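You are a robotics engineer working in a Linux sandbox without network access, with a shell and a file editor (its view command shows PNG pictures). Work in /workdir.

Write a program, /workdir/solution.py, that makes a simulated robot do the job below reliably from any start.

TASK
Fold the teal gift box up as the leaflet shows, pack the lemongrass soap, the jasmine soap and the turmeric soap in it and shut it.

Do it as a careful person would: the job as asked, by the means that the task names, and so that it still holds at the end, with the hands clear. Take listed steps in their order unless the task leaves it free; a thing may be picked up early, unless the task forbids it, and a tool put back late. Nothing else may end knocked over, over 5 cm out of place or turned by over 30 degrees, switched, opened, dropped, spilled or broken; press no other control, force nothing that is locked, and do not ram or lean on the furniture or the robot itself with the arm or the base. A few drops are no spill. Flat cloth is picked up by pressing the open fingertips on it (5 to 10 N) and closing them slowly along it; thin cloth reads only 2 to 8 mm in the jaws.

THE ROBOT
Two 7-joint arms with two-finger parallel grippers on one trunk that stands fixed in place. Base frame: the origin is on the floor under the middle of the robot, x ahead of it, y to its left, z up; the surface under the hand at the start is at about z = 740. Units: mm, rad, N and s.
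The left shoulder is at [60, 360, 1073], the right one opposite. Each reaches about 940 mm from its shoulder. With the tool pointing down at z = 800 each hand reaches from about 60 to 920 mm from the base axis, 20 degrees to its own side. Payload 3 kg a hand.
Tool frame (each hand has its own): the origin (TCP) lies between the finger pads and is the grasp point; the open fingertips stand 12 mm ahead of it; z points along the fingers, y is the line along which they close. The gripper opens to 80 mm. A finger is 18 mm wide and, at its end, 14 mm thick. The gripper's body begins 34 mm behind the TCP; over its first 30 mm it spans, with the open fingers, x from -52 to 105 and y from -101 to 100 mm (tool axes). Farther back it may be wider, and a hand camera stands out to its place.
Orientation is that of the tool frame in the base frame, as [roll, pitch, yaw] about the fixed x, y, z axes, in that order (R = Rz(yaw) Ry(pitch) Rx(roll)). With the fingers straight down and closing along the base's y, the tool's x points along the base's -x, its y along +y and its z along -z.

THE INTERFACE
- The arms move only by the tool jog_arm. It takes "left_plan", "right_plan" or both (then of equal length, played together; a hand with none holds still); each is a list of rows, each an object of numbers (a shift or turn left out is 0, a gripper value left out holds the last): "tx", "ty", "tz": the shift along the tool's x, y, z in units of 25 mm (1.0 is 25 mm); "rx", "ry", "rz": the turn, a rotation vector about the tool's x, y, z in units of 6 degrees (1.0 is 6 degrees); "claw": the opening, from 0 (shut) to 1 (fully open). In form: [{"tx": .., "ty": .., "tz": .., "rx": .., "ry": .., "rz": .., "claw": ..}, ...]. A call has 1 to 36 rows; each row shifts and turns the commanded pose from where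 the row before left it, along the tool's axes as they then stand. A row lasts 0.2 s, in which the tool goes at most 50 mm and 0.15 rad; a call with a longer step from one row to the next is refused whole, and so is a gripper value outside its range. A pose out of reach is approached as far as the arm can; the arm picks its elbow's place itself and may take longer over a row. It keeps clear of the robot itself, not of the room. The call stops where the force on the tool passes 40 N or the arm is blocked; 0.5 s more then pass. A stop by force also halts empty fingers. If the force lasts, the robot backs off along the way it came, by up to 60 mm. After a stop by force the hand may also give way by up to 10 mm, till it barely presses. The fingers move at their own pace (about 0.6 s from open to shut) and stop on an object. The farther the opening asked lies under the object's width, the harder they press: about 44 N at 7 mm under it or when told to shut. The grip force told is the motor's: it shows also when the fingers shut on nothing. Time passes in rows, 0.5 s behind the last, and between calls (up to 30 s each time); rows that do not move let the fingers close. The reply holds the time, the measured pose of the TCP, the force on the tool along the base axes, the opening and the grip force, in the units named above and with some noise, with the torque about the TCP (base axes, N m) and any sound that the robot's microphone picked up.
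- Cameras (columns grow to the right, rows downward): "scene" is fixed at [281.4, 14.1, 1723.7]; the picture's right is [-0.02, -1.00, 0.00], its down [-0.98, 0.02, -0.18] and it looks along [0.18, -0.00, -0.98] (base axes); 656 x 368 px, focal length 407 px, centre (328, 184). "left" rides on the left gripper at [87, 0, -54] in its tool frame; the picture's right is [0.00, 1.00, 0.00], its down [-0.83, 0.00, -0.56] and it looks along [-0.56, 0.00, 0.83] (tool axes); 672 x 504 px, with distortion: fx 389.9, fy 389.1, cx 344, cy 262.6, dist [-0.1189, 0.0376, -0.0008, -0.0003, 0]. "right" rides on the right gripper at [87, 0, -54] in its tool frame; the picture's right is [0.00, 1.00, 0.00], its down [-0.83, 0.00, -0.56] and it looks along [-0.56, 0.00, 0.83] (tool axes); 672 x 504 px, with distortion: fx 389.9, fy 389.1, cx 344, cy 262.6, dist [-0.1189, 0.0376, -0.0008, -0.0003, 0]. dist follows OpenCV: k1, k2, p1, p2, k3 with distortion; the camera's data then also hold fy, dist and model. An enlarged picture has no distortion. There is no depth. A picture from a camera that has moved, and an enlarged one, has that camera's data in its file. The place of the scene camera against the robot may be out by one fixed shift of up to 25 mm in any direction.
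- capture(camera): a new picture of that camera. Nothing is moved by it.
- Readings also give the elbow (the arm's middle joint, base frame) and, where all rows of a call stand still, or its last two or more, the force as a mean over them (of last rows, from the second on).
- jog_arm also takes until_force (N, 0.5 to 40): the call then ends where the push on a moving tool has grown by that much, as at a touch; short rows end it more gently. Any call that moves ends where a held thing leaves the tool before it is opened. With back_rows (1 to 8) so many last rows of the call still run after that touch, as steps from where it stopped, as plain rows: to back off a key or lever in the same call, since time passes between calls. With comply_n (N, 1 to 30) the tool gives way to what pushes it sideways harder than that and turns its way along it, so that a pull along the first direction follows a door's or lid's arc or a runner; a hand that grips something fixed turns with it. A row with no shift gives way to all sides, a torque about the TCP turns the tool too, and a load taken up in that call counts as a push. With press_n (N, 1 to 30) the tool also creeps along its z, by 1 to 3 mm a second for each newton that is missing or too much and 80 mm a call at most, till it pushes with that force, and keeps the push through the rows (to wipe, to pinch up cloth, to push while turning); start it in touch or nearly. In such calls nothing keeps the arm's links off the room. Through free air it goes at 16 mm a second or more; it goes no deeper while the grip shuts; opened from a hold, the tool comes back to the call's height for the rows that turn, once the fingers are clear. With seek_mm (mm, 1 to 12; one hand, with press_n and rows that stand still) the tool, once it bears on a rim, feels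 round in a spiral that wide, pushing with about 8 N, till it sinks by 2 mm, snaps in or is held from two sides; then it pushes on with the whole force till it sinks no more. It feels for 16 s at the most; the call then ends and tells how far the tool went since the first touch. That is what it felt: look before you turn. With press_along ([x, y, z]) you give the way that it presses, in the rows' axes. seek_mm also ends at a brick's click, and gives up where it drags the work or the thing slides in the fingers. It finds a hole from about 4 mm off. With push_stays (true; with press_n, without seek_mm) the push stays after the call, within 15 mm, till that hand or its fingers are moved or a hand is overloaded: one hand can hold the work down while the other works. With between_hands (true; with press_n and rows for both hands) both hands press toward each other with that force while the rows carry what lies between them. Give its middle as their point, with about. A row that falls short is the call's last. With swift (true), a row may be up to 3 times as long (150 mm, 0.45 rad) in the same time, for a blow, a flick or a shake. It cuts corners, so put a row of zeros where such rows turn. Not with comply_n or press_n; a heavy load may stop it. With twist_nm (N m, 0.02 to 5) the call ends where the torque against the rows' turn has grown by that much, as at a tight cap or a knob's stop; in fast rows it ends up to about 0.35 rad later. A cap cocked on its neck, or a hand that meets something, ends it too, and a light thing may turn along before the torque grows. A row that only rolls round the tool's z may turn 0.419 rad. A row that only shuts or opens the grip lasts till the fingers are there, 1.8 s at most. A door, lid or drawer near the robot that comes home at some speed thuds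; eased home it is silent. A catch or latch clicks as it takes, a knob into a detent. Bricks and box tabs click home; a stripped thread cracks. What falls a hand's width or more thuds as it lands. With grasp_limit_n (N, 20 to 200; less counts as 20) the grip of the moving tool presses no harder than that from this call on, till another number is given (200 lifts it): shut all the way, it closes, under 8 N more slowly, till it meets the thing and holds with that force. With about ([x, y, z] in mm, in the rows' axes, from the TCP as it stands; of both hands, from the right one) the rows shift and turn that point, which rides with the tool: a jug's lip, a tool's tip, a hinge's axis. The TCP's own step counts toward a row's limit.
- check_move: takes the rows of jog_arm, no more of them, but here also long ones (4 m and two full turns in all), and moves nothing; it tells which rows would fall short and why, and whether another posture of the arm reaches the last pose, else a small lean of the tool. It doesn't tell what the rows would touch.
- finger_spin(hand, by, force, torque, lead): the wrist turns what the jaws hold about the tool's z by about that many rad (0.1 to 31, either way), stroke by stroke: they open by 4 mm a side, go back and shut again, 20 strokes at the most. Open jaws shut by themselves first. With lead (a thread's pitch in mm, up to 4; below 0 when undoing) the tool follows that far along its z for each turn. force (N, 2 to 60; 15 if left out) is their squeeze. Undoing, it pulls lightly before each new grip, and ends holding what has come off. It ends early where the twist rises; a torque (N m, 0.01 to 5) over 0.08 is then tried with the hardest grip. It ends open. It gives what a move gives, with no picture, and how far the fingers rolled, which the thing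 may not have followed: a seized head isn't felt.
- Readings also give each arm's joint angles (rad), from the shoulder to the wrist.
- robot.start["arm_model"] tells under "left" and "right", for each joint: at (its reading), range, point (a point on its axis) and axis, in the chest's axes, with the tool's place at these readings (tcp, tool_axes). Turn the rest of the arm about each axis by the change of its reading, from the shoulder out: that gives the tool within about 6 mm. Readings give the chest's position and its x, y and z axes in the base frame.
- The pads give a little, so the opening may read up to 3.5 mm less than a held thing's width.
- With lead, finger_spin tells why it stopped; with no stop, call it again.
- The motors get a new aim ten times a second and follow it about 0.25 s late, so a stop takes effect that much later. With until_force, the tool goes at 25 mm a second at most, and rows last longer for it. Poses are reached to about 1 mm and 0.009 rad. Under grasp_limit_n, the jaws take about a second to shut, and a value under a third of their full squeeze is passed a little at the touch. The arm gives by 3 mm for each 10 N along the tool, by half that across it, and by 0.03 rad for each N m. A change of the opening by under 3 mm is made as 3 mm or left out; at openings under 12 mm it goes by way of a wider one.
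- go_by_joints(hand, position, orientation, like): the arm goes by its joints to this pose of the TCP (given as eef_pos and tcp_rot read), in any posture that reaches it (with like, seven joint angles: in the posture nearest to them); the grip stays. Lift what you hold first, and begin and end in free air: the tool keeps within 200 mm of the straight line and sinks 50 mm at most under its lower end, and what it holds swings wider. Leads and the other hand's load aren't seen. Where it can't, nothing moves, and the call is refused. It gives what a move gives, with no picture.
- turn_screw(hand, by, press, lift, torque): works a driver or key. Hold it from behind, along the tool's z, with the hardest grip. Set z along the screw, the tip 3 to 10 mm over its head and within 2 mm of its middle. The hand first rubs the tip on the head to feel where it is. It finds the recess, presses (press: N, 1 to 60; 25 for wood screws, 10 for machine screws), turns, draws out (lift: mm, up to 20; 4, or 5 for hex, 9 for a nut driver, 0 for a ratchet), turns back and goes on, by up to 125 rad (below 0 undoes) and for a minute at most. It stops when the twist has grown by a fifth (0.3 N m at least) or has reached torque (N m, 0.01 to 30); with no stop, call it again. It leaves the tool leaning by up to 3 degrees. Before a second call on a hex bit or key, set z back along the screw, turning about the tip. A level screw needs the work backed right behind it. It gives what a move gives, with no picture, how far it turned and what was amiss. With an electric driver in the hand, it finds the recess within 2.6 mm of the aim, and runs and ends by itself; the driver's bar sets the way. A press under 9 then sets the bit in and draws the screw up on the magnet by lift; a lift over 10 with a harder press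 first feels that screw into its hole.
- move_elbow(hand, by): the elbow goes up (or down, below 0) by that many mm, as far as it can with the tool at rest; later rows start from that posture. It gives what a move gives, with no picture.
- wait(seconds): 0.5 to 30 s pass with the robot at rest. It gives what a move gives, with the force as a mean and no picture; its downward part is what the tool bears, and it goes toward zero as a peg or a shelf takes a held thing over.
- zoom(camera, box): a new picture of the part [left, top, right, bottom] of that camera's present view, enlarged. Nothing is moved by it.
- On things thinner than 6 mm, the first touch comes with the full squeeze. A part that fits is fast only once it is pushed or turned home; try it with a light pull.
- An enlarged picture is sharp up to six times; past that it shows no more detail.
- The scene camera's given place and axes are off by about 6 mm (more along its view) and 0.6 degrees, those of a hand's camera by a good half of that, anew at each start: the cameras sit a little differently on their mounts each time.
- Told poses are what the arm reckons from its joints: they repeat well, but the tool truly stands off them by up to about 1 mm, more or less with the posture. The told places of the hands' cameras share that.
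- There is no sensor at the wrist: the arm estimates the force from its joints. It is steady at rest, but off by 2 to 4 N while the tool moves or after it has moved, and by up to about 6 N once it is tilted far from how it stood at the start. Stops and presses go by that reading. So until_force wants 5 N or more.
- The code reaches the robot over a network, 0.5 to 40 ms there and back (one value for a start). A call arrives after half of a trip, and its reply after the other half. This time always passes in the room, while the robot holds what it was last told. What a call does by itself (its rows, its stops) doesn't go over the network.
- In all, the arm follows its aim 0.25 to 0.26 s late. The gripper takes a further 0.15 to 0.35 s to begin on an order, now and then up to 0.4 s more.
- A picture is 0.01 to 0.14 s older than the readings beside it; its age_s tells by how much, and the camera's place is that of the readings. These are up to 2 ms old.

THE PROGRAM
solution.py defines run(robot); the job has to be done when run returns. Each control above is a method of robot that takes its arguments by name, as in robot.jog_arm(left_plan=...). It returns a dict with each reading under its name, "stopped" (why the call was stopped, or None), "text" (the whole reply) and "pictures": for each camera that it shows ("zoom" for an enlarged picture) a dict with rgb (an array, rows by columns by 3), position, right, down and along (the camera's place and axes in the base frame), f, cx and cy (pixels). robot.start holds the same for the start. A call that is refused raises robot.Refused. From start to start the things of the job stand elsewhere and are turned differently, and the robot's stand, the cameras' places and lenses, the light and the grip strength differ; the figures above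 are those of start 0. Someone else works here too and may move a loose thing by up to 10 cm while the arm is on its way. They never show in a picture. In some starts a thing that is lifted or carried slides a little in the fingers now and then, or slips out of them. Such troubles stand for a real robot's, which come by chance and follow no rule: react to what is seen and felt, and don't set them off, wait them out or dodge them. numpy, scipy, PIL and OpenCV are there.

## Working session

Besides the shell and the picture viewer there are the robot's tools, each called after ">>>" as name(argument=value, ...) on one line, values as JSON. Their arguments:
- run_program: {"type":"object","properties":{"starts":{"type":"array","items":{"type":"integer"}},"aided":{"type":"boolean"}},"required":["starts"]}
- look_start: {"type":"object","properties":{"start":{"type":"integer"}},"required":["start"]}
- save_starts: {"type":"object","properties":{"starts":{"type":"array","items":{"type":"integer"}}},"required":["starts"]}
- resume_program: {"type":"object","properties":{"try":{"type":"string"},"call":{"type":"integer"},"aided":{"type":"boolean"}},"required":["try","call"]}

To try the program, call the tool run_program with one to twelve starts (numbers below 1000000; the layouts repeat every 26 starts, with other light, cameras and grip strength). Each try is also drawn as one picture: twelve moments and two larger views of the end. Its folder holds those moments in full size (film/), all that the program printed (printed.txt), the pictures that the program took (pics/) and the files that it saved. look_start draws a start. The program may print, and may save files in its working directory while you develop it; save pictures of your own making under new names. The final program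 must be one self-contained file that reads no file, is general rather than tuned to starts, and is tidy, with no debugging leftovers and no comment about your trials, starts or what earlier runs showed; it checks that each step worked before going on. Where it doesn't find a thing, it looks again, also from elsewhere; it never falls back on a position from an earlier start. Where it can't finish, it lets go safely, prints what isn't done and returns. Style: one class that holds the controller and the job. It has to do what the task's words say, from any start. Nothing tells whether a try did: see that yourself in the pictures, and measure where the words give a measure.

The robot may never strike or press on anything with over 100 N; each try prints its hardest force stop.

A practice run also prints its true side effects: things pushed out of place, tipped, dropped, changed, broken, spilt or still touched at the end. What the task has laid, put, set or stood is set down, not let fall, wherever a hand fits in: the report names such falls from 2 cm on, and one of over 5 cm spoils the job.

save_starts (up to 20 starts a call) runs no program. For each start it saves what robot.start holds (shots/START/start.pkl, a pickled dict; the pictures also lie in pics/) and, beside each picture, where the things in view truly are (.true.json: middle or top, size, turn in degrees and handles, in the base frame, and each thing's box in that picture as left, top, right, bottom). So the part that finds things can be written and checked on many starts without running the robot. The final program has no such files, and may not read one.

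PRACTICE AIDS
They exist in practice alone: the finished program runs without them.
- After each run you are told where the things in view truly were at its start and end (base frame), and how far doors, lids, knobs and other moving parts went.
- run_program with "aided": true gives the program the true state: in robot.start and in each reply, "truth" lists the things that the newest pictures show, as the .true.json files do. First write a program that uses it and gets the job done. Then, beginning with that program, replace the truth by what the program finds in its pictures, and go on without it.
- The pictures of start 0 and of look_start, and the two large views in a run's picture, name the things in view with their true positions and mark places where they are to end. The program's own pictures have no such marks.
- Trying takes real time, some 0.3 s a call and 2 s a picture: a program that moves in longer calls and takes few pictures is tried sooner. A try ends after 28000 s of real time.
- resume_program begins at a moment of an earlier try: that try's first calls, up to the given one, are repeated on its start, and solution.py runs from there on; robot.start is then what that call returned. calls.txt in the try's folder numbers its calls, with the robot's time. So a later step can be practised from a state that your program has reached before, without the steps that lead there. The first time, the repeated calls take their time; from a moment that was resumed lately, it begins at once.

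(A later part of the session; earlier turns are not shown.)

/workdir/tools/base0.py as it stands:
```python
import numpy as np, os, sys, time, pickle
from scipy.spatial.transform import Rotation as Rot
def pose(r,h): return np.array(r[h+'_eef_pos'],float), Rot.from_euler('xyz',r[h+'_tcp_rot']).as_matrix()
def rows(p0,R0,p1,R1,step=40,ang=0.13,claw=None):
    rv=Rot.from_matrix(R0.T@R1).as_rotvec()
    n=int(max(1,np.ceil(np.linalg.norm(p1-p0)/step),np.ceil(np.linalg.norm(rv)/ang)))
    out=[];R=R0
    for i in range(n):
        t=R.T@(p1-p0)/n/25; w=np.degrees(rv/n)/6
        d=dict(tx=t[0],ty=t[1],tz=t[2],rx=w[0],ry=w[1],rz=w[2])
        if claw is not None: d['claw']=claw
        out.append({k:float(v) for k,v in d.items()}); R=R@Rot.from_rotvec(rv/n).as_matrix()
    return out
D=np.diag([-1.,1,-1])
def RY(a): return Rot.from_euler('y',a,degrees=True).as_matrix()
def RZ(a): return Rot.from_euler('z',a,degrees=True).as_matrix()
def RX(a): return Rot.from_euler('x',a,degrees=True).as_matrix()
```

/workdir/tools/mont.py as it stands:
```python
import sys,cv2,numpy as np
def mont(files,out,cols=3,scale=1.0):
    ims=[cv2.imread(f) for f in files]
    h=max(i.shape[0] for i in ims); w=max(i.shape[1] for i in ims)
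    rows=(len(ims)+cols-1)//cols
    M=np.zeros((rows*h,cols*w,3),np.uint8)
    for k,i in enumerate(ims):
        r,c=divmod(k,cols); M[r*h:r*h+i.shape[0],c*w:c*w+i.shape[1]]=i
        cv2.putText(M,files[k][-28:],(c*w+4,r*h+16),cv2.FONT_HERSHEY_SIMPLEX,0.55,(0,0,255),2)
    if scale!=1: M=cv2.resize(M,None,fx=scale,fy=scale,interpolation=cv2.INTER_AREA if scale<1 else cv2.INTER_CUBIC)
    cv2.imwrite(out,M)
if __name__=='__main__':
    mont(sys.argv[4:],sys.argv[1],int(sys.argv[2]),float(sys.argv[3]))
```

View /workdir/v/m.png

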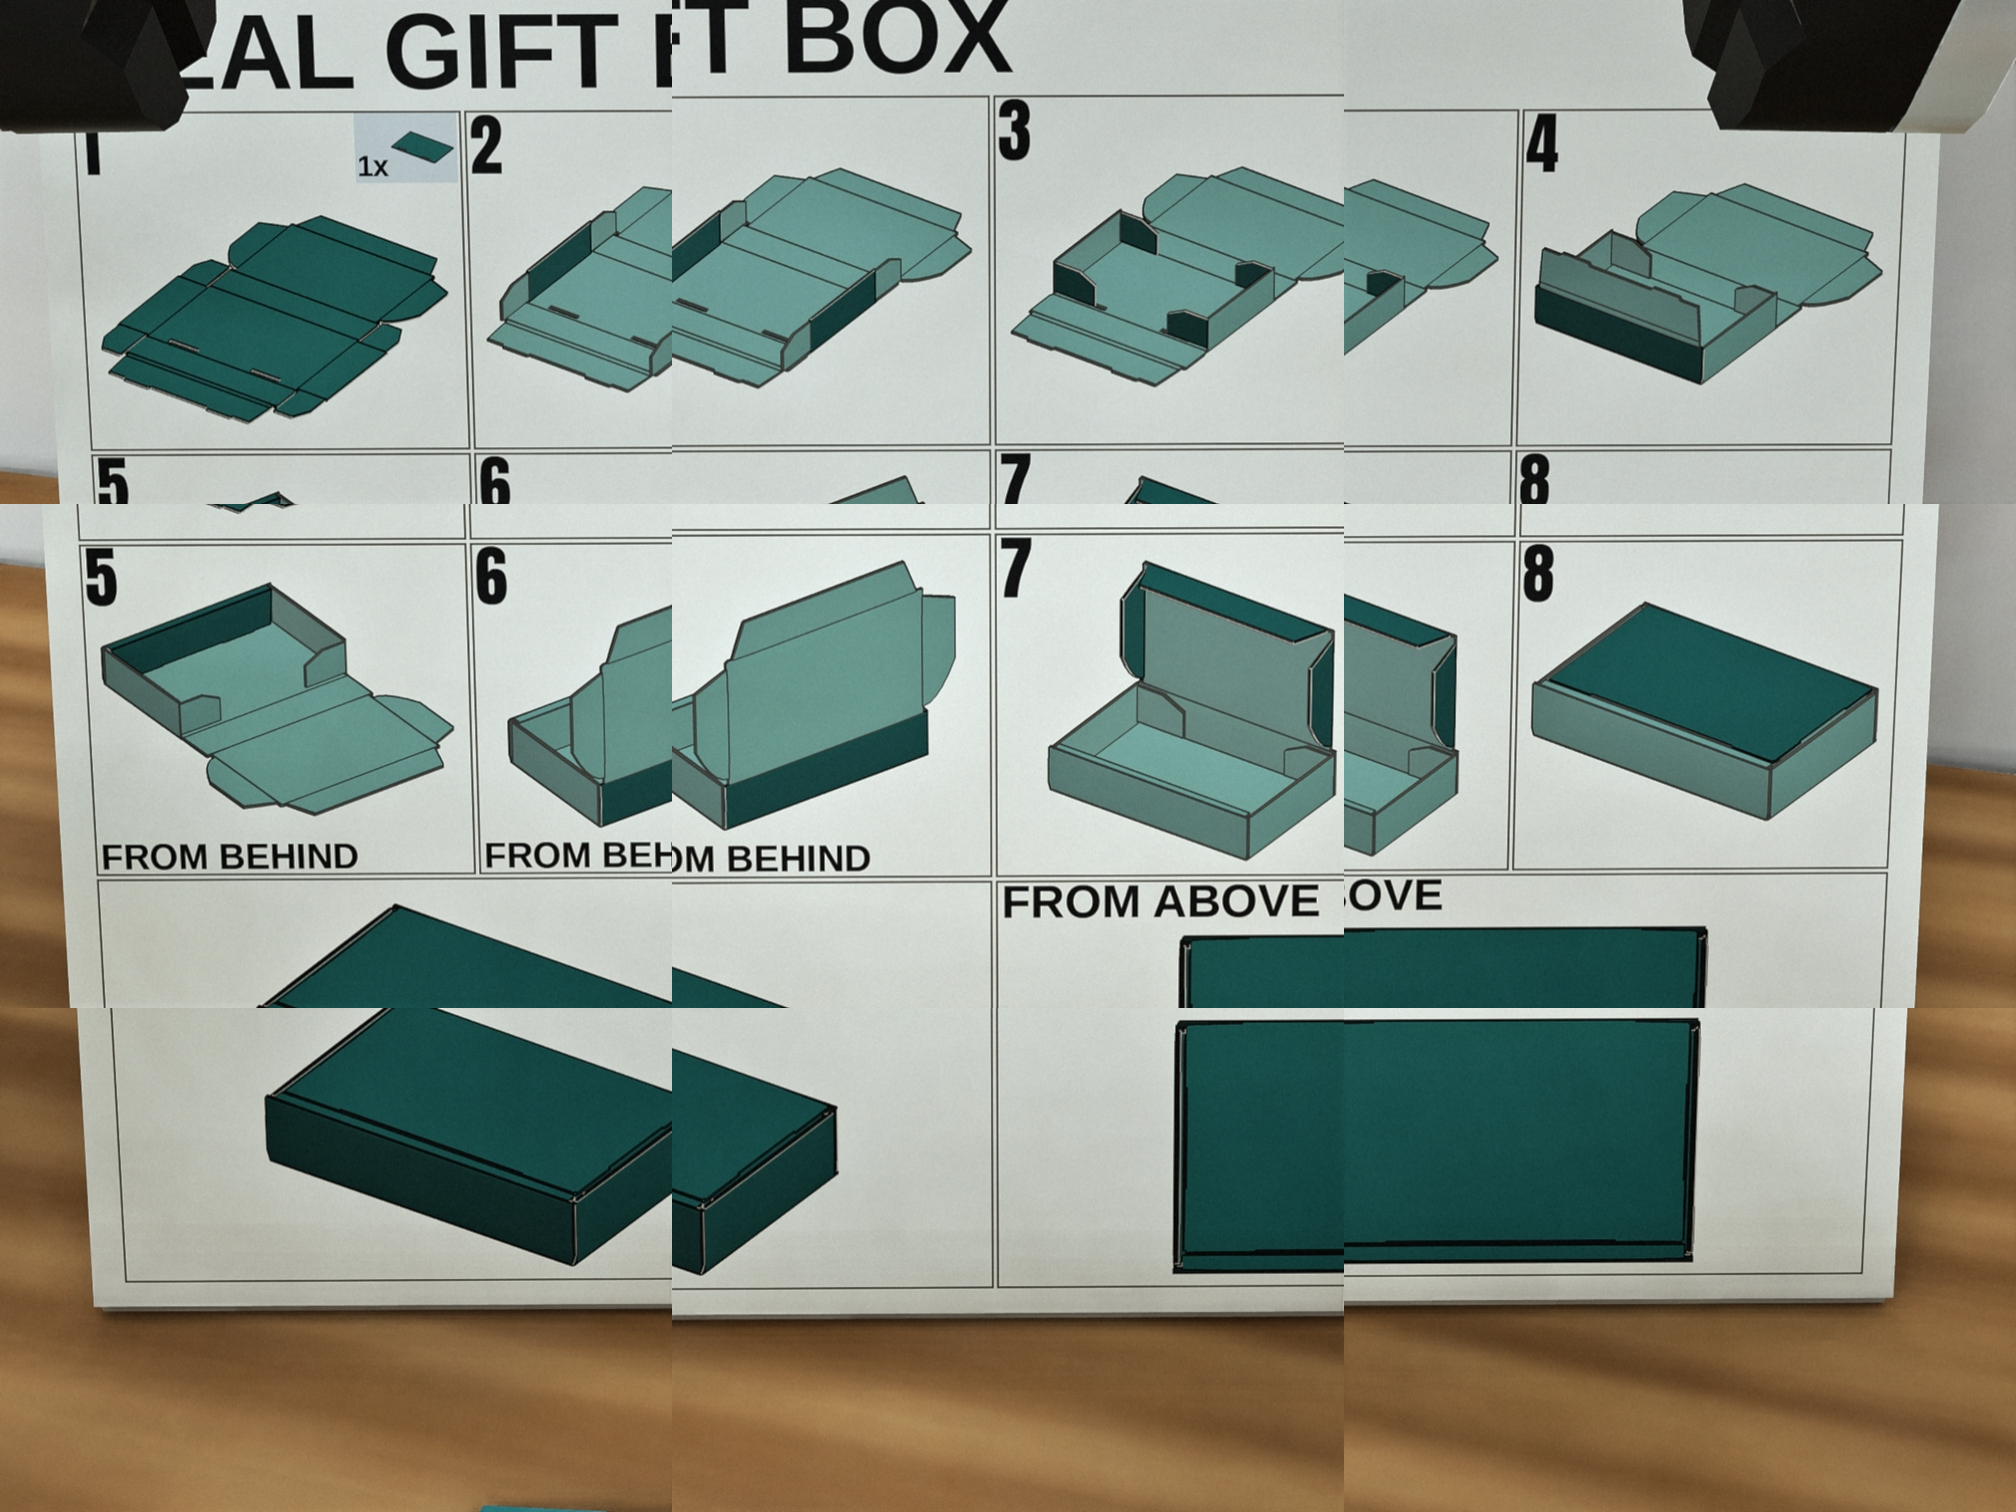

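View /workdir/v/m2.png

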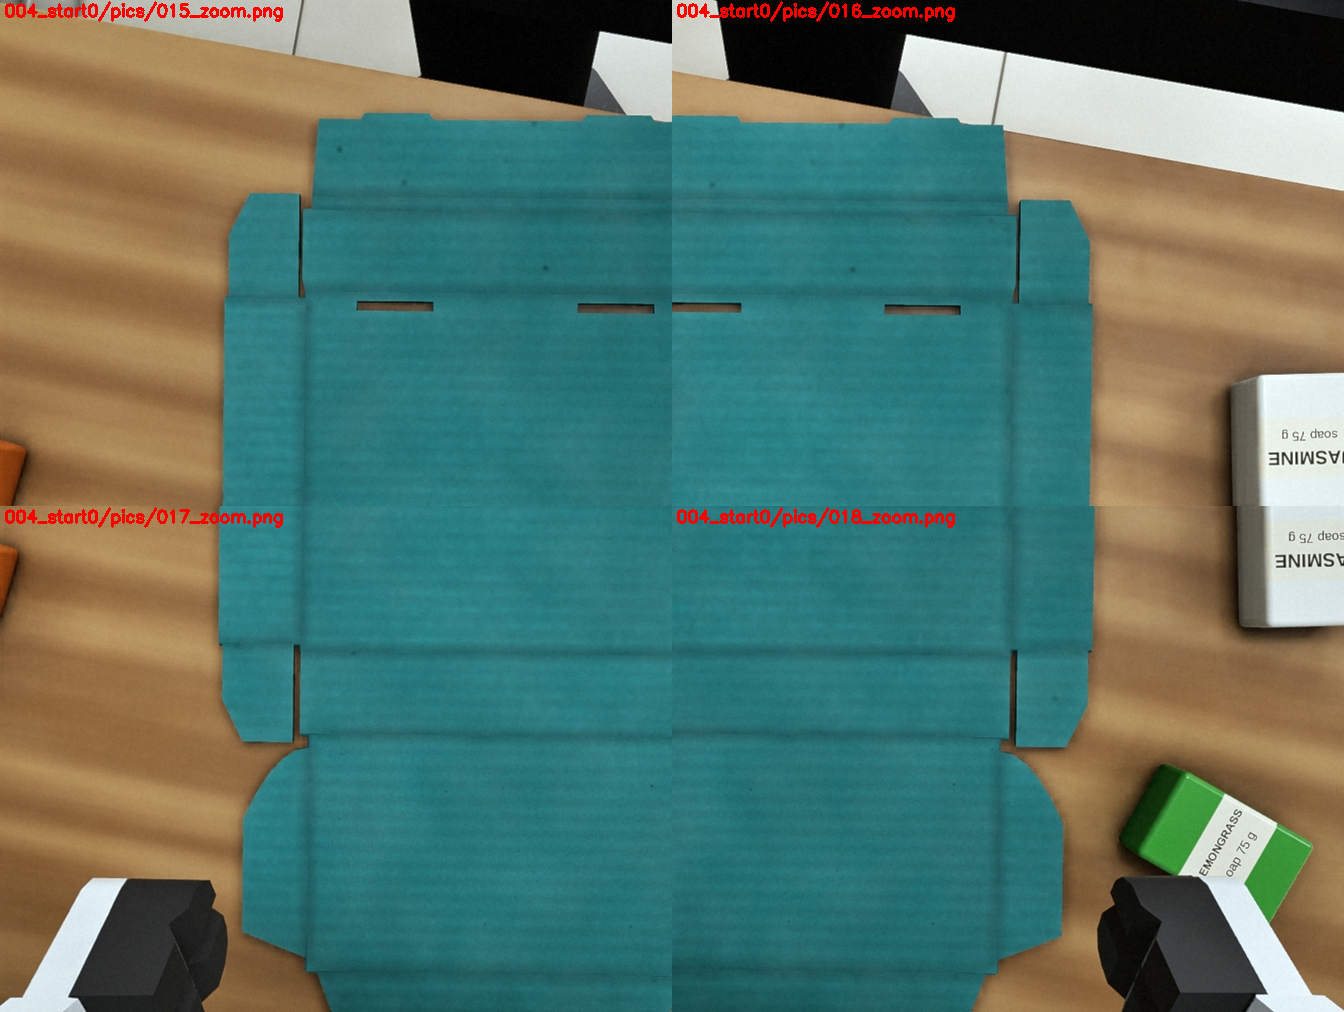

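```bash
cd /workdir; cat > tools/rect.py <<'E'
import cv2,json,numpy as np
def load(f):
    c=json.load(open(f[:-4]+'.json')); c={k:(np.array(v) if isinstance(v,list) else v) for k,v in c.items()}
    c['rgb']=cv2.imread(f)[:,:,::-1]; return c
def project(c,P):
    d=P-c['position']; x=d@c['right']; y=d@c['down']; z=d@c['along']
    z=np.where(z<1,1e-3,z)
    x=x/z;y=y/z
    if 'dist' in c:
        k1,k2,p1,p2,k3=c['dist']; r2=x*x+y*y; s=1+k1*r2+k2*r2*r2+k3*r2**3
        x,y=x*s+2*p1*x*y+p2*(r2+2*x*x), y*s+p1*(r2+2*y*y)+2*p2*x*y
    return np.stack([c['f']*x+c['cx'],c.get('fy',c['f'])*y+c['cy']],-1)
def rect(c,o,yaw,ur,vr,z,s):
    u=np.arange(ur[1],ur[0],-1/s); v=np.arange(vr[1],vr[0],-1/s)
    U,V=np.meshgrid(u,v,indexing='ij'); a=np.radians(yaw)
    P=np.stack([o[0]+U*np.cos(a)-V*np.sin(a),o[1]+U*np.sin(a)+V*np.cos(a),0*U+z],-1)
    q=project(c,P).astype(np.float32)
    return cv2.remap(c['rgb'],q[...,0]-.5,q[...,1]-.5,cv2.INTER_LINEAR)
E
python3 - <<'E'
import sys; sys.path.insert(0,'tools')
from rect import *
S=4
out=None
for n in (3,4,15,16,17,18):
    f=f'runs/004_start0/pics/{n:03d}_zoom.png' if n>10 else f'runs/003_start0/pics/{n:03d}_zoom.png'
    c=load(f); r=rect(c,(400,65.2),9.7,(-160,260),(-150,150),742.8,S)
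    m=cv2.erode((r.sum(2)>0).astype(np.uint8),np.ones((5,5)))>0
    if out is None: out=r.copy()
    out[m]=r[m]
out=np.ascontiguousarray(out[:,:,::-1]); cv2.imwrite('v/ortho.png',out)
o=out.copy()
for u in range(-160,261,20):
    y=int((260-u)*S); cv2.line(o,(0,y),(20,y),(0,0,255),1); cv2.putText(o,str(u),(22,y+4),0,0.45,(255,255,255),1)
    for v in range(-140,141,20): cv2.circle(o,(int((150-v)*S),y),1,(0,0,255),-1)
for v in range(-140,141,20):
    x=int((150-v)*S); cv2.putText(o,str(v),(x-12,14),0,0.45,(255,255,255),1)
cv2.imwrite('v/m.png',o)
hsv=cv2.cvtColor(out,cv2.COLOR_BGR2HSV); m=((hsv[...,0]>70)&(hsv[...,0]<110)&(hsv[...,1]>80)&(hsv[...,2]>50)).astype(np.uint8)
cs,_=cv2.findContours(m,cv2.RETR_LIST,cv2.CHAIN_APPROX_NONE)
for c in cs:
    if len(c)>200:
        p=cv2.approxPolyDP(c,2.5,True)[:,0]; print([(round(260-y/S,1),round(150-x/S,1)) for x,y in p.tolist()])
E
```

```text
[(-52.2, -30.2), (-51.0, -33.8), (-51.0, -63.8), (-51.5, -67.0), (-55.2, -67.5), (-56.0, -66.5), (-56.0, -31.0)]
[(-55.2, 77.0), (-52.0, 77.0), (-51.0, 75.2), (-50.8, 44.8), (-51.8, 39.8), (-55.8, 40.2)]
[(247.0, -72.2), (246.8, 80.5), (220.0, 91.0), (218.5, 92.2), (217.5, 97.2), (211.8, 97.8), (198.8, 128.0), (144.2, 127.8), (132.2, 121.8), (122.8, 115.5), (115.2, 108.5), (111.8, 103.0), (110.8, 98.2), (105.5, 97.8), (104.5, 101.2), (102.2, 102.0), (65.0, 101.8), (61.8, 103.0), (62.0, 105.2), (107.5, 105.2), (107.5, 129.0), (87.5, 139.0), (62.8, 139.0), (59.8, 141.0), (-56.2, 141.2), (-58.0, 139.2), (-87.2, 139.5), (-107.0, 129.5), (-107.0, 106.2), (-106.0, 105.5), (-57.8, 105.5), (-57.8, 103.0), (-61.0, 102.2), (-67.0, 104.5), (-98.2, 104.0), (-100.0, 103.2), (-100.0, 100.2), (-101.2, 99.2), (-135.2, 97.2), (-143.5, 95.8), (-143.8, 76.5), (-146.2, 74.5), (-146.8, 72.8), (-146.5, 43.5),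 (-143.8, 40.8), (-143.5, -30.5), (-146.5, -33.5), (-146.8, -63.5), (-143.5, -67.5), (-143.8, -85.8), (-143.0, -86.5), (-102.0, -89.2), (-100.2, -90.2), (-100.2, -93.2), (-99.2, -94.0), (-66.5, -94.2), (-60.8, -92.5), (-58.2, -93.2), (-57.8, -95.5), (-60.5, -96.0), (-107.0, -96.2), (-107.2, -119.5), (-88.0, -129.5), (-58.5, -129.5), (-56.5, -131.5), (59.2, -131.8), (62.0, -129.8), (86.8, -130.0), (106.8, -120.0), (107.0, -96.5), (61.2, -96.0), (61.0, -94.0), (66.5, -92.5), (103.0, -92.8), (105.2, -88.8), (110.0, -89.5), (111.0, -94.0), (115.0, -100.2), (122.5, -107.2), (131.8, -113.2), (144.2, -119.2), (197.8, -119.5), (199.2, -117.8), (210.5, -89.8), (216.5, -89.0), (217.8, -87.8), (217.8, -84.8), (219.0, -83.0)]
```

View /workdir/v/m.png

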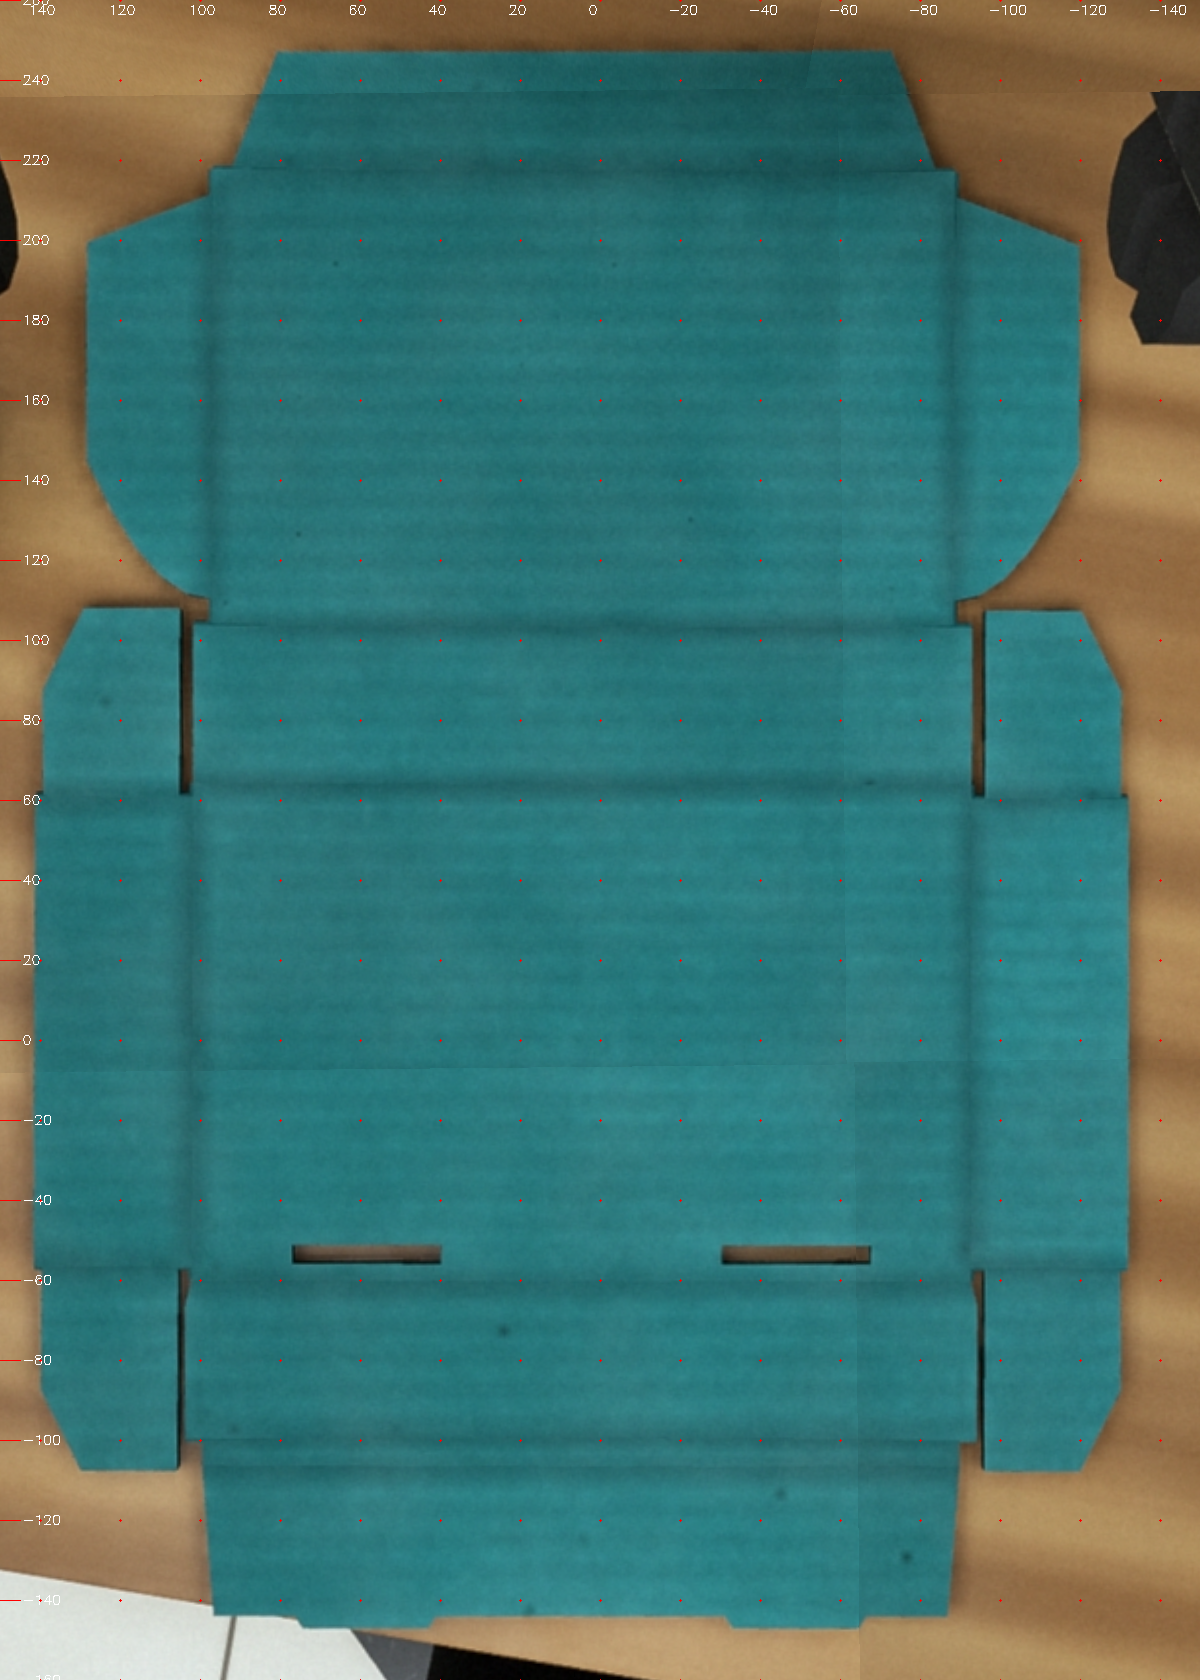

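```bash
cd /workdir; cat > solution.py <<'E'
import sys; sys.path.insert(0,'/workdir/tools')
from base0 import *
def go(robot,r,h,p1,R1,claw=None,hold=2,**k):
    p,R=pose(r,h)
    return robot.jog_arm(**{h+'_plan':rows(p,R,np.array(p1,float),R1,claw=claw)+[{}]*hold},**k)
def sh(r,h,tag=''):
    print(tag,r['clock'],r[h+'_eef_pos'],r[h+'_tcp_rot'],r[h+'_wrist_force'],r[h+'_grip_width'],r['stopped'])
def run(robot):
    r=robot.start
    # left camera looks along -y at the right hand
    Rl=RZ(-90)@RY(-56)@D
    r=go(robot,r,'left',[450,250,950],Rl); sh(r,'left')
    r=go(robot,r,'right',[450,-100,930],D); sh(r,'right')
    robot.capture(camera='left')
    robot.zoom(camera='left',box=[284,220,404,310])
    r=go(robot,r,'right',[450,-100,930],RZ(90)@D); sh(r,'right')
    robot.capture(camera='left')
    robot.zoom(camera='left',box=[284,220,404,310])
    r=go(robot,r,'right',[450,-100,930],RZ(90)@D,claw=0,hold=5); sh(r,'right')
    robot.zoom(camera='left',box=[284,220,404,310])
    r=go(robot,r,'right',[380,-180,760],D); sh(r,'right')
    r=robot.jog_arm(right_plan=[{'tz':0.1}]*8,until_force=5); sh(r,'right','touch'); print(r['text'])
    r=robot.wait(seconds=0.5); sh(r,'right','wait')
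    for i in range(4):
        r=robot.jog_arm(right_plan=[{'tz':0.04},{},{}]); sh(r,'right','1mm')
    r=robot.jog_arm(right_plan=[{},{}]); sh(r,'right','zero')
    r=robot.wait(seconds=2); sh(r,'right','wait')
    r=robot.jog_arm(right_plan=[{'tz':0.2},{},{}]); sh(r,'right','5mm')
    r=robot.wait(seconds=2); sh(r,'right','wait')
    r=robot.jog_arm(left_plan=[{'tz':-0.2},{},{}]); sh(r,'right','other')
    r=robot.jog_arm(right_plan=[{},{}]); sh(r,'right','zero')
    r=robot.jog_arm(right_plan=[{},{},{}],press_n=15,push_stays=True); sh(r,'right','press'); print(r['text'])
    r=robot.jog_arm(left_plan=[{'tz':-0.2},{},{}]); sh(r,'right','other')
    r=robot.jog_arm(right_plan=[{'tz':-1},{},{}]); sh(r,'right','up')
    print(robot.check_move(right_plan=[{'ty':16,'tz':-5}])['text'])
E
```

```text
(no output)
```

>>> run_program(starts=[0], aided=true)

```text
start 0: the program ran to its end; ended at 34 s after 26 calls; force stops 0; side effects: none; picture: runs/005_start0/film.png
truly, at the start (base frame, mm): teal gift box middle [400.0, 65.0, 741.0], turned -80.0 degrees; lemongrass soap middle [513.0, 276.0, 752.0], turned 161.0 degrees; teal gift box inside top [401.0, 66.0, 743.0], turned -80.0 degrees; jasmine soap middle [374.0, 290.0, 752.0], turned -78.0 degrees; turmeric soap middle [471.0, -196.0, 752.0], turned 174.0 degrees; teal gift box right side middle [419.0, -49.0, 741.0], turned to 0.0 degrees (shut 90.0, open 0.0); teal gift box right front ear middle [338.0, -63.0, 741.0], turned to 0.0 degrees (shut 90.0, open 0.0); teal gift box right back ear middle [498.0, -36.0, 741.0], turned to 0.0 degrees (shut 90.0, open 0.0); teal gift box front wall middle [319.0, 52.0, 741.0], turned to -0.0 degrees (shut 90.0, open 0.0); teal gift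 box back wall middle [480.0, 79.0, 741.0], turned to -0.0 degrees (shut 90.0, open 0.0); teal gift box wall top middle [297.0, 48.0, 741.0], turned to -0.0 degrees (shut 90.0, open 0.0); teal gift box left lid wing middle [540.0, 197.0, 741.0], turned to 0.0 degrees (shut 90.0, open 0.0); teal gift box inner wall middle [275.0, 44.0, 741.0], turned to 0.0 degrees (shut 90.0, open 0.0); teal gift box right lid wing middle [575.0, -13.0, 741.0], turned to 0.0 degrees (shut 90.0, open 0.0); teal gift box left back ear middle [460.0, 193.0, 741.0], turned to 0.0 degrees (shut 90.0, open 0.0); teal gift box lid middle [555.0, 91.0, 741.0], turned to -0.0 degrees (shut 90.0, open 0.0)
truly, at the end (base frame, mm): teal gift box middle [400.0, 65.0, 741.0], turned -80.0 degrees; lemongrass soap middle [513.0, 276.0, 752.0], turned 161.0 degrees; teal gift box inside top [401.0, 66.0, 743.0], turned -80.0 degrees; jasmine soap middle [374.0, 290.0, 752.0], turned -78.0 degrees; turmeric soap middle [471.0, -196.0, 752.0], turned 174.0 degrees; teal gift box right front ear middle [338.0, -63.0, 741.0], turned to 0.0 degrees (shut 90.0, open 0.0); teal gift box right side middle [419.0, -49.0, 741.0], turned to 0.0 degrees (shut 90.0, open 0.0); teal gift box right back ear middle [498.0, -36.0, 741.0], turned to 0.0 degrees (shut 90.0, open 0.0); teal gift box left back ear middle [460.0, 193.0, 741.0], turned to 0.0 degrees (shut 90.0, open 0.0); teal gift box left side middle [380.0, 180.0, 741.0], turned to 0.0 degrees (shut 90.0, open 0.0); teal gift box left lid wing middle [540.0, 197.0, 741.0], turned to 0.0 degrees (shut 90.0, open 0.0); teal gift box front wall middle [319.0, 52.0, 741.0], turned to -0.0 degrees (shut 90.0, open 0.0); teal gift box wall top middle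 [297.0, 48.0, 741.0], turned to -0.0 degrees (shut 90.0, open 0.0); teal gift box inner wall middle [275.0, 44.0, 741.0], turned to 0.0 degrees (shut 90.0, open 0.0); teal gift box right lid wing middle [575.0, -13.0, 741.0], turned to 0.0 degrees (shut 90.0, open 0.0); teal gift box left front ear middle [299.0, 166.0, 741.0], turned to 0.0 degrees (shut 90.0, open 0.0)
truly, parts that move: teal gift box right side turns from 90 (shut) to 0 (open) degrees: 0 at the start, 0 to 0 on the way, 0 at the end; teal gift box right front ear turns from 90 (shut) to 0 (open) degrees: 0 at the start, 0 to 0 on the way, 0 at the end; teal gift box right back ear turns from 90 (shut) to 0 (open) degrees: 0 at the start, 0 to 0 on the way, 0 at the end; teal gift box front wall turns from 90 (shut) to 0 (open) degrees: -0 at the start, -0 to -0 on the way, -0 at the end; teal gift box back wall turns from 90 (shut) to 0 (open) degrees: -0 at the start, -0 to -0 on the way, -0 at the end; teal gift box wall top turns from 90 (shut) to 0 (open) degrees: -0 at the start, -0 to -0 on the way, -0 at the end; teal gift box left lid wing turns from 90 (shut) to 0 (open) degrees: 0 at the start, 0 to 0 on the way, 0 at the end; teal gift box inner wall turns from 90 (shut) to 0 (open) degrees: 0 at the start, 0 to 0 on the way, 0 at the end
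th: 0.0
right_grasp_force: 34.2
right_joint angles: [0.562, 0.354, -0.003, 2.758, 0.197, 0.028, 0.356]
right_elbow: [218.1, -261.0, 1340.9]
right joints allow a turn about the tool's z of: [2.443, -5.061]
chest position: [0.1, 0.0, 1073.0]
chest axes: [[1.0, 0.0, 0.0], [0.0, 1.0, 0.0], [0.0, 0.0, 1.0]]
stopped in row 5 (right hand): the force on the tool changed by as much as was asked; the commanded pose now lies on the row's line, as far along as the tool got
wait 16.8 [380.4, -179.0, 752.5] [3.137, 0.0, -3.136] [2.3, -1.9, 0.9] 0.0 None
1mm 17.9 [380.3, -178.9, 752.4] [3.137, 0.002, -3.136] [4.6, -2.5, 3.4] 0.0 None
1mm 19.0 [380.3, -178.9, 752.4] [3.138, 0.0, -3.136] [2.0, -2.8, 6.9] 0.0 None
1mm 20.1 [380.3, -178.9, 752.4] [3.14, 0.0, -3.136] [1.3, -3.0, 10.1] 0.0 None
1mm 21.2 [380.3, -178.9, 752.4] [3.14, 0.0, -3.136] [0.5, -3.4, 12.9] 0.0 None
zero 22.1 [380.3, -178.9, 752.4] [3.14, 0.0, -3.136] [0.6, -3.5, 13.0] 0.0 None
wait 24.6 [380.3, -178.9, 752.4] [3.14, 0.0, -3.136] [0.4, -3.4, 12.9] 0.0 None
5mm 25.8 [380.3, -178.9, 752.4] [3.14, 0.0, -3.136] [-2.4, -5.7, 27.4] 0.0 None
wait 28.3 [380.3, -178.9, 752.4] [3.14, 0.0, -3.136] [-2.6, -5.9, 27.4] 0.0 None
other 29.4 [380.3, -178.9, 752.4] [3.14, 0.0, -3.136] [-2.7, -5.7, 27.4] 0.0 None
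zero 30.3 [380.3, -178.9, 752.4] [3.14, 0.0, -3.136] [-2.7, -5.7, 27.5] 0.0 None
press 31.4 [380.3, -178.9, 752.4] [3.14, 0.0, -3.136] [-0.2, -4.0, 16.1] 0.0 None
clock: 31.4
left_eef_pos: [450.1, 254.0, 953.0]
left_tcp_rot: [-3.136, 0.981, 1.578]
left_wrist_force: [0.3, -0.3, 2.5]
left_mean force: [0.44, -0.31, 2.42]
left_ft_torque: [0.01, -0.03, -0.11]
left_grip_width: 80.1
left_grasp_force: 0.1
left_joint angles: [0.311, -0.105, -0.389, 2.641, 1.124, 1.103, -2.452]
left_elbow: [109.9, 377.0, 1395.0]
right_eef_pos: [380.3, -178.9, 752.4]
right_tcp_rot: [3.14, 0.0, -3.136]
right_wrist_force: [-0.2, -4.0, 16.1]
right_mean force: [-0.47, -4.13, 17.06]
right_still pressing with: 15
right_ft_torque: [-0.05, 0.29, -0.02]
right_grip_width: 0.0
right_grasp_force: 34.3
right_joint angles: [0.572, 0.356, -0.01, 2.756, 0.197, 0.03, 0.36]
right_elbow: [218.0, -258.9, 1341.0]
right joints allow a turn about the tool's z of: [2.443, -5.061]
chest position: [-0.1, 0.0, 1073.0]
chest axes: [[1.0, 0.0, 0.0002], [0.0, 1.0, 0.0], [-0.0002, 0.0, 1.0]]
other 32.5 [380.3, -178.9, 752.4] [3.14, 0.0, -3.136] [-0.2, -3.8, 15.7] 0.0 None
up 33.6 [379.5, -179.0, 772.5] [3.136, 0.0, -3.136] [1.7, -0.8, -0.9] 0.0 None
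every row is in reach
```

```bash
cd /workdir; head -12 runs/005_start0/printed.txt; python3 tools/mont.py v/m.png 3 1 $(ls runs/005_start0/pics/*.png | tail -5); cat runs/005_start0/calls.txt | tr '\n' ';'
```

```text
 3.7 [450.2, 249.8, 949.9] [-3.136, 0.981, 1.578] [0.6, 0.6, 2.8] 80.1 None
 5.4 [450.1, -100.4, 930.2] [3.142, 0.0, -3.141] [1.7, -1.3, 0.0] 80.1 None
 9.0 [449.9, -100.1, 930.4] [3.138, -0.002, -1.576] [0.1, -1.1, 1.1] 80.1 None
 10.7 [449.9, -100.1, 929.6] [-3.135, -0.002, -1.569] [-0.4, -0.6, 0.8] 0.0 None
 14.3 [379.6, -179.3, 760.5] [3.137, 0.0, -3.138] [2.0, -0.7, 0.4] 0.0 None
touch 15.8 [380.4, -179.0, 752.5] [3.137, 0.0, -3.136] [2.1, -1.9, 1.0] 0.0 stopped in row 5 (right hand): the force on the tool changed by as much as was asked; the commanded pose now lies on the row's line, as far along as the tool got
clock: 15.8
left_eef_pos: [450.1, 249.8, 950.0]
left_tcp_rot: [-3.135, 0.981, 1.578]
left_wrist_force: [1.0, 0.9, 2.7]
left_ft_torque: [-0.1, 0.02, -0.05]
left_grip_width: 80.1
1 3.7 s jog_arm;2 5.4 s jog_arm;3 5.5 s capture;4 5.5 s zoom;5 9.0 s jog_arm;6 9.0 s capture;7 9.0 s zoom;8 10.7 s jog_arm;9 10.8 s zoom;10 14.3 s jog_arm;11 15.8 s jog_arm;12 16.8 s wait;13 17.9 s jog_arm;14 19.0 s jog_arm;15 20.1 s jog_arm;16 21.2 s jog_arm;17 22.1 s jog_arm;18 24.6 s wait;19 25.8 s jog_arm;20 28.3 s wait;21 29.4 s jog_arm;22 30.3 s jog_arm;23 31.4 s jog_arm;24 32.5 s jog_arm;25 33.6 s jog_arm;26 33.6 s check_move;
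```

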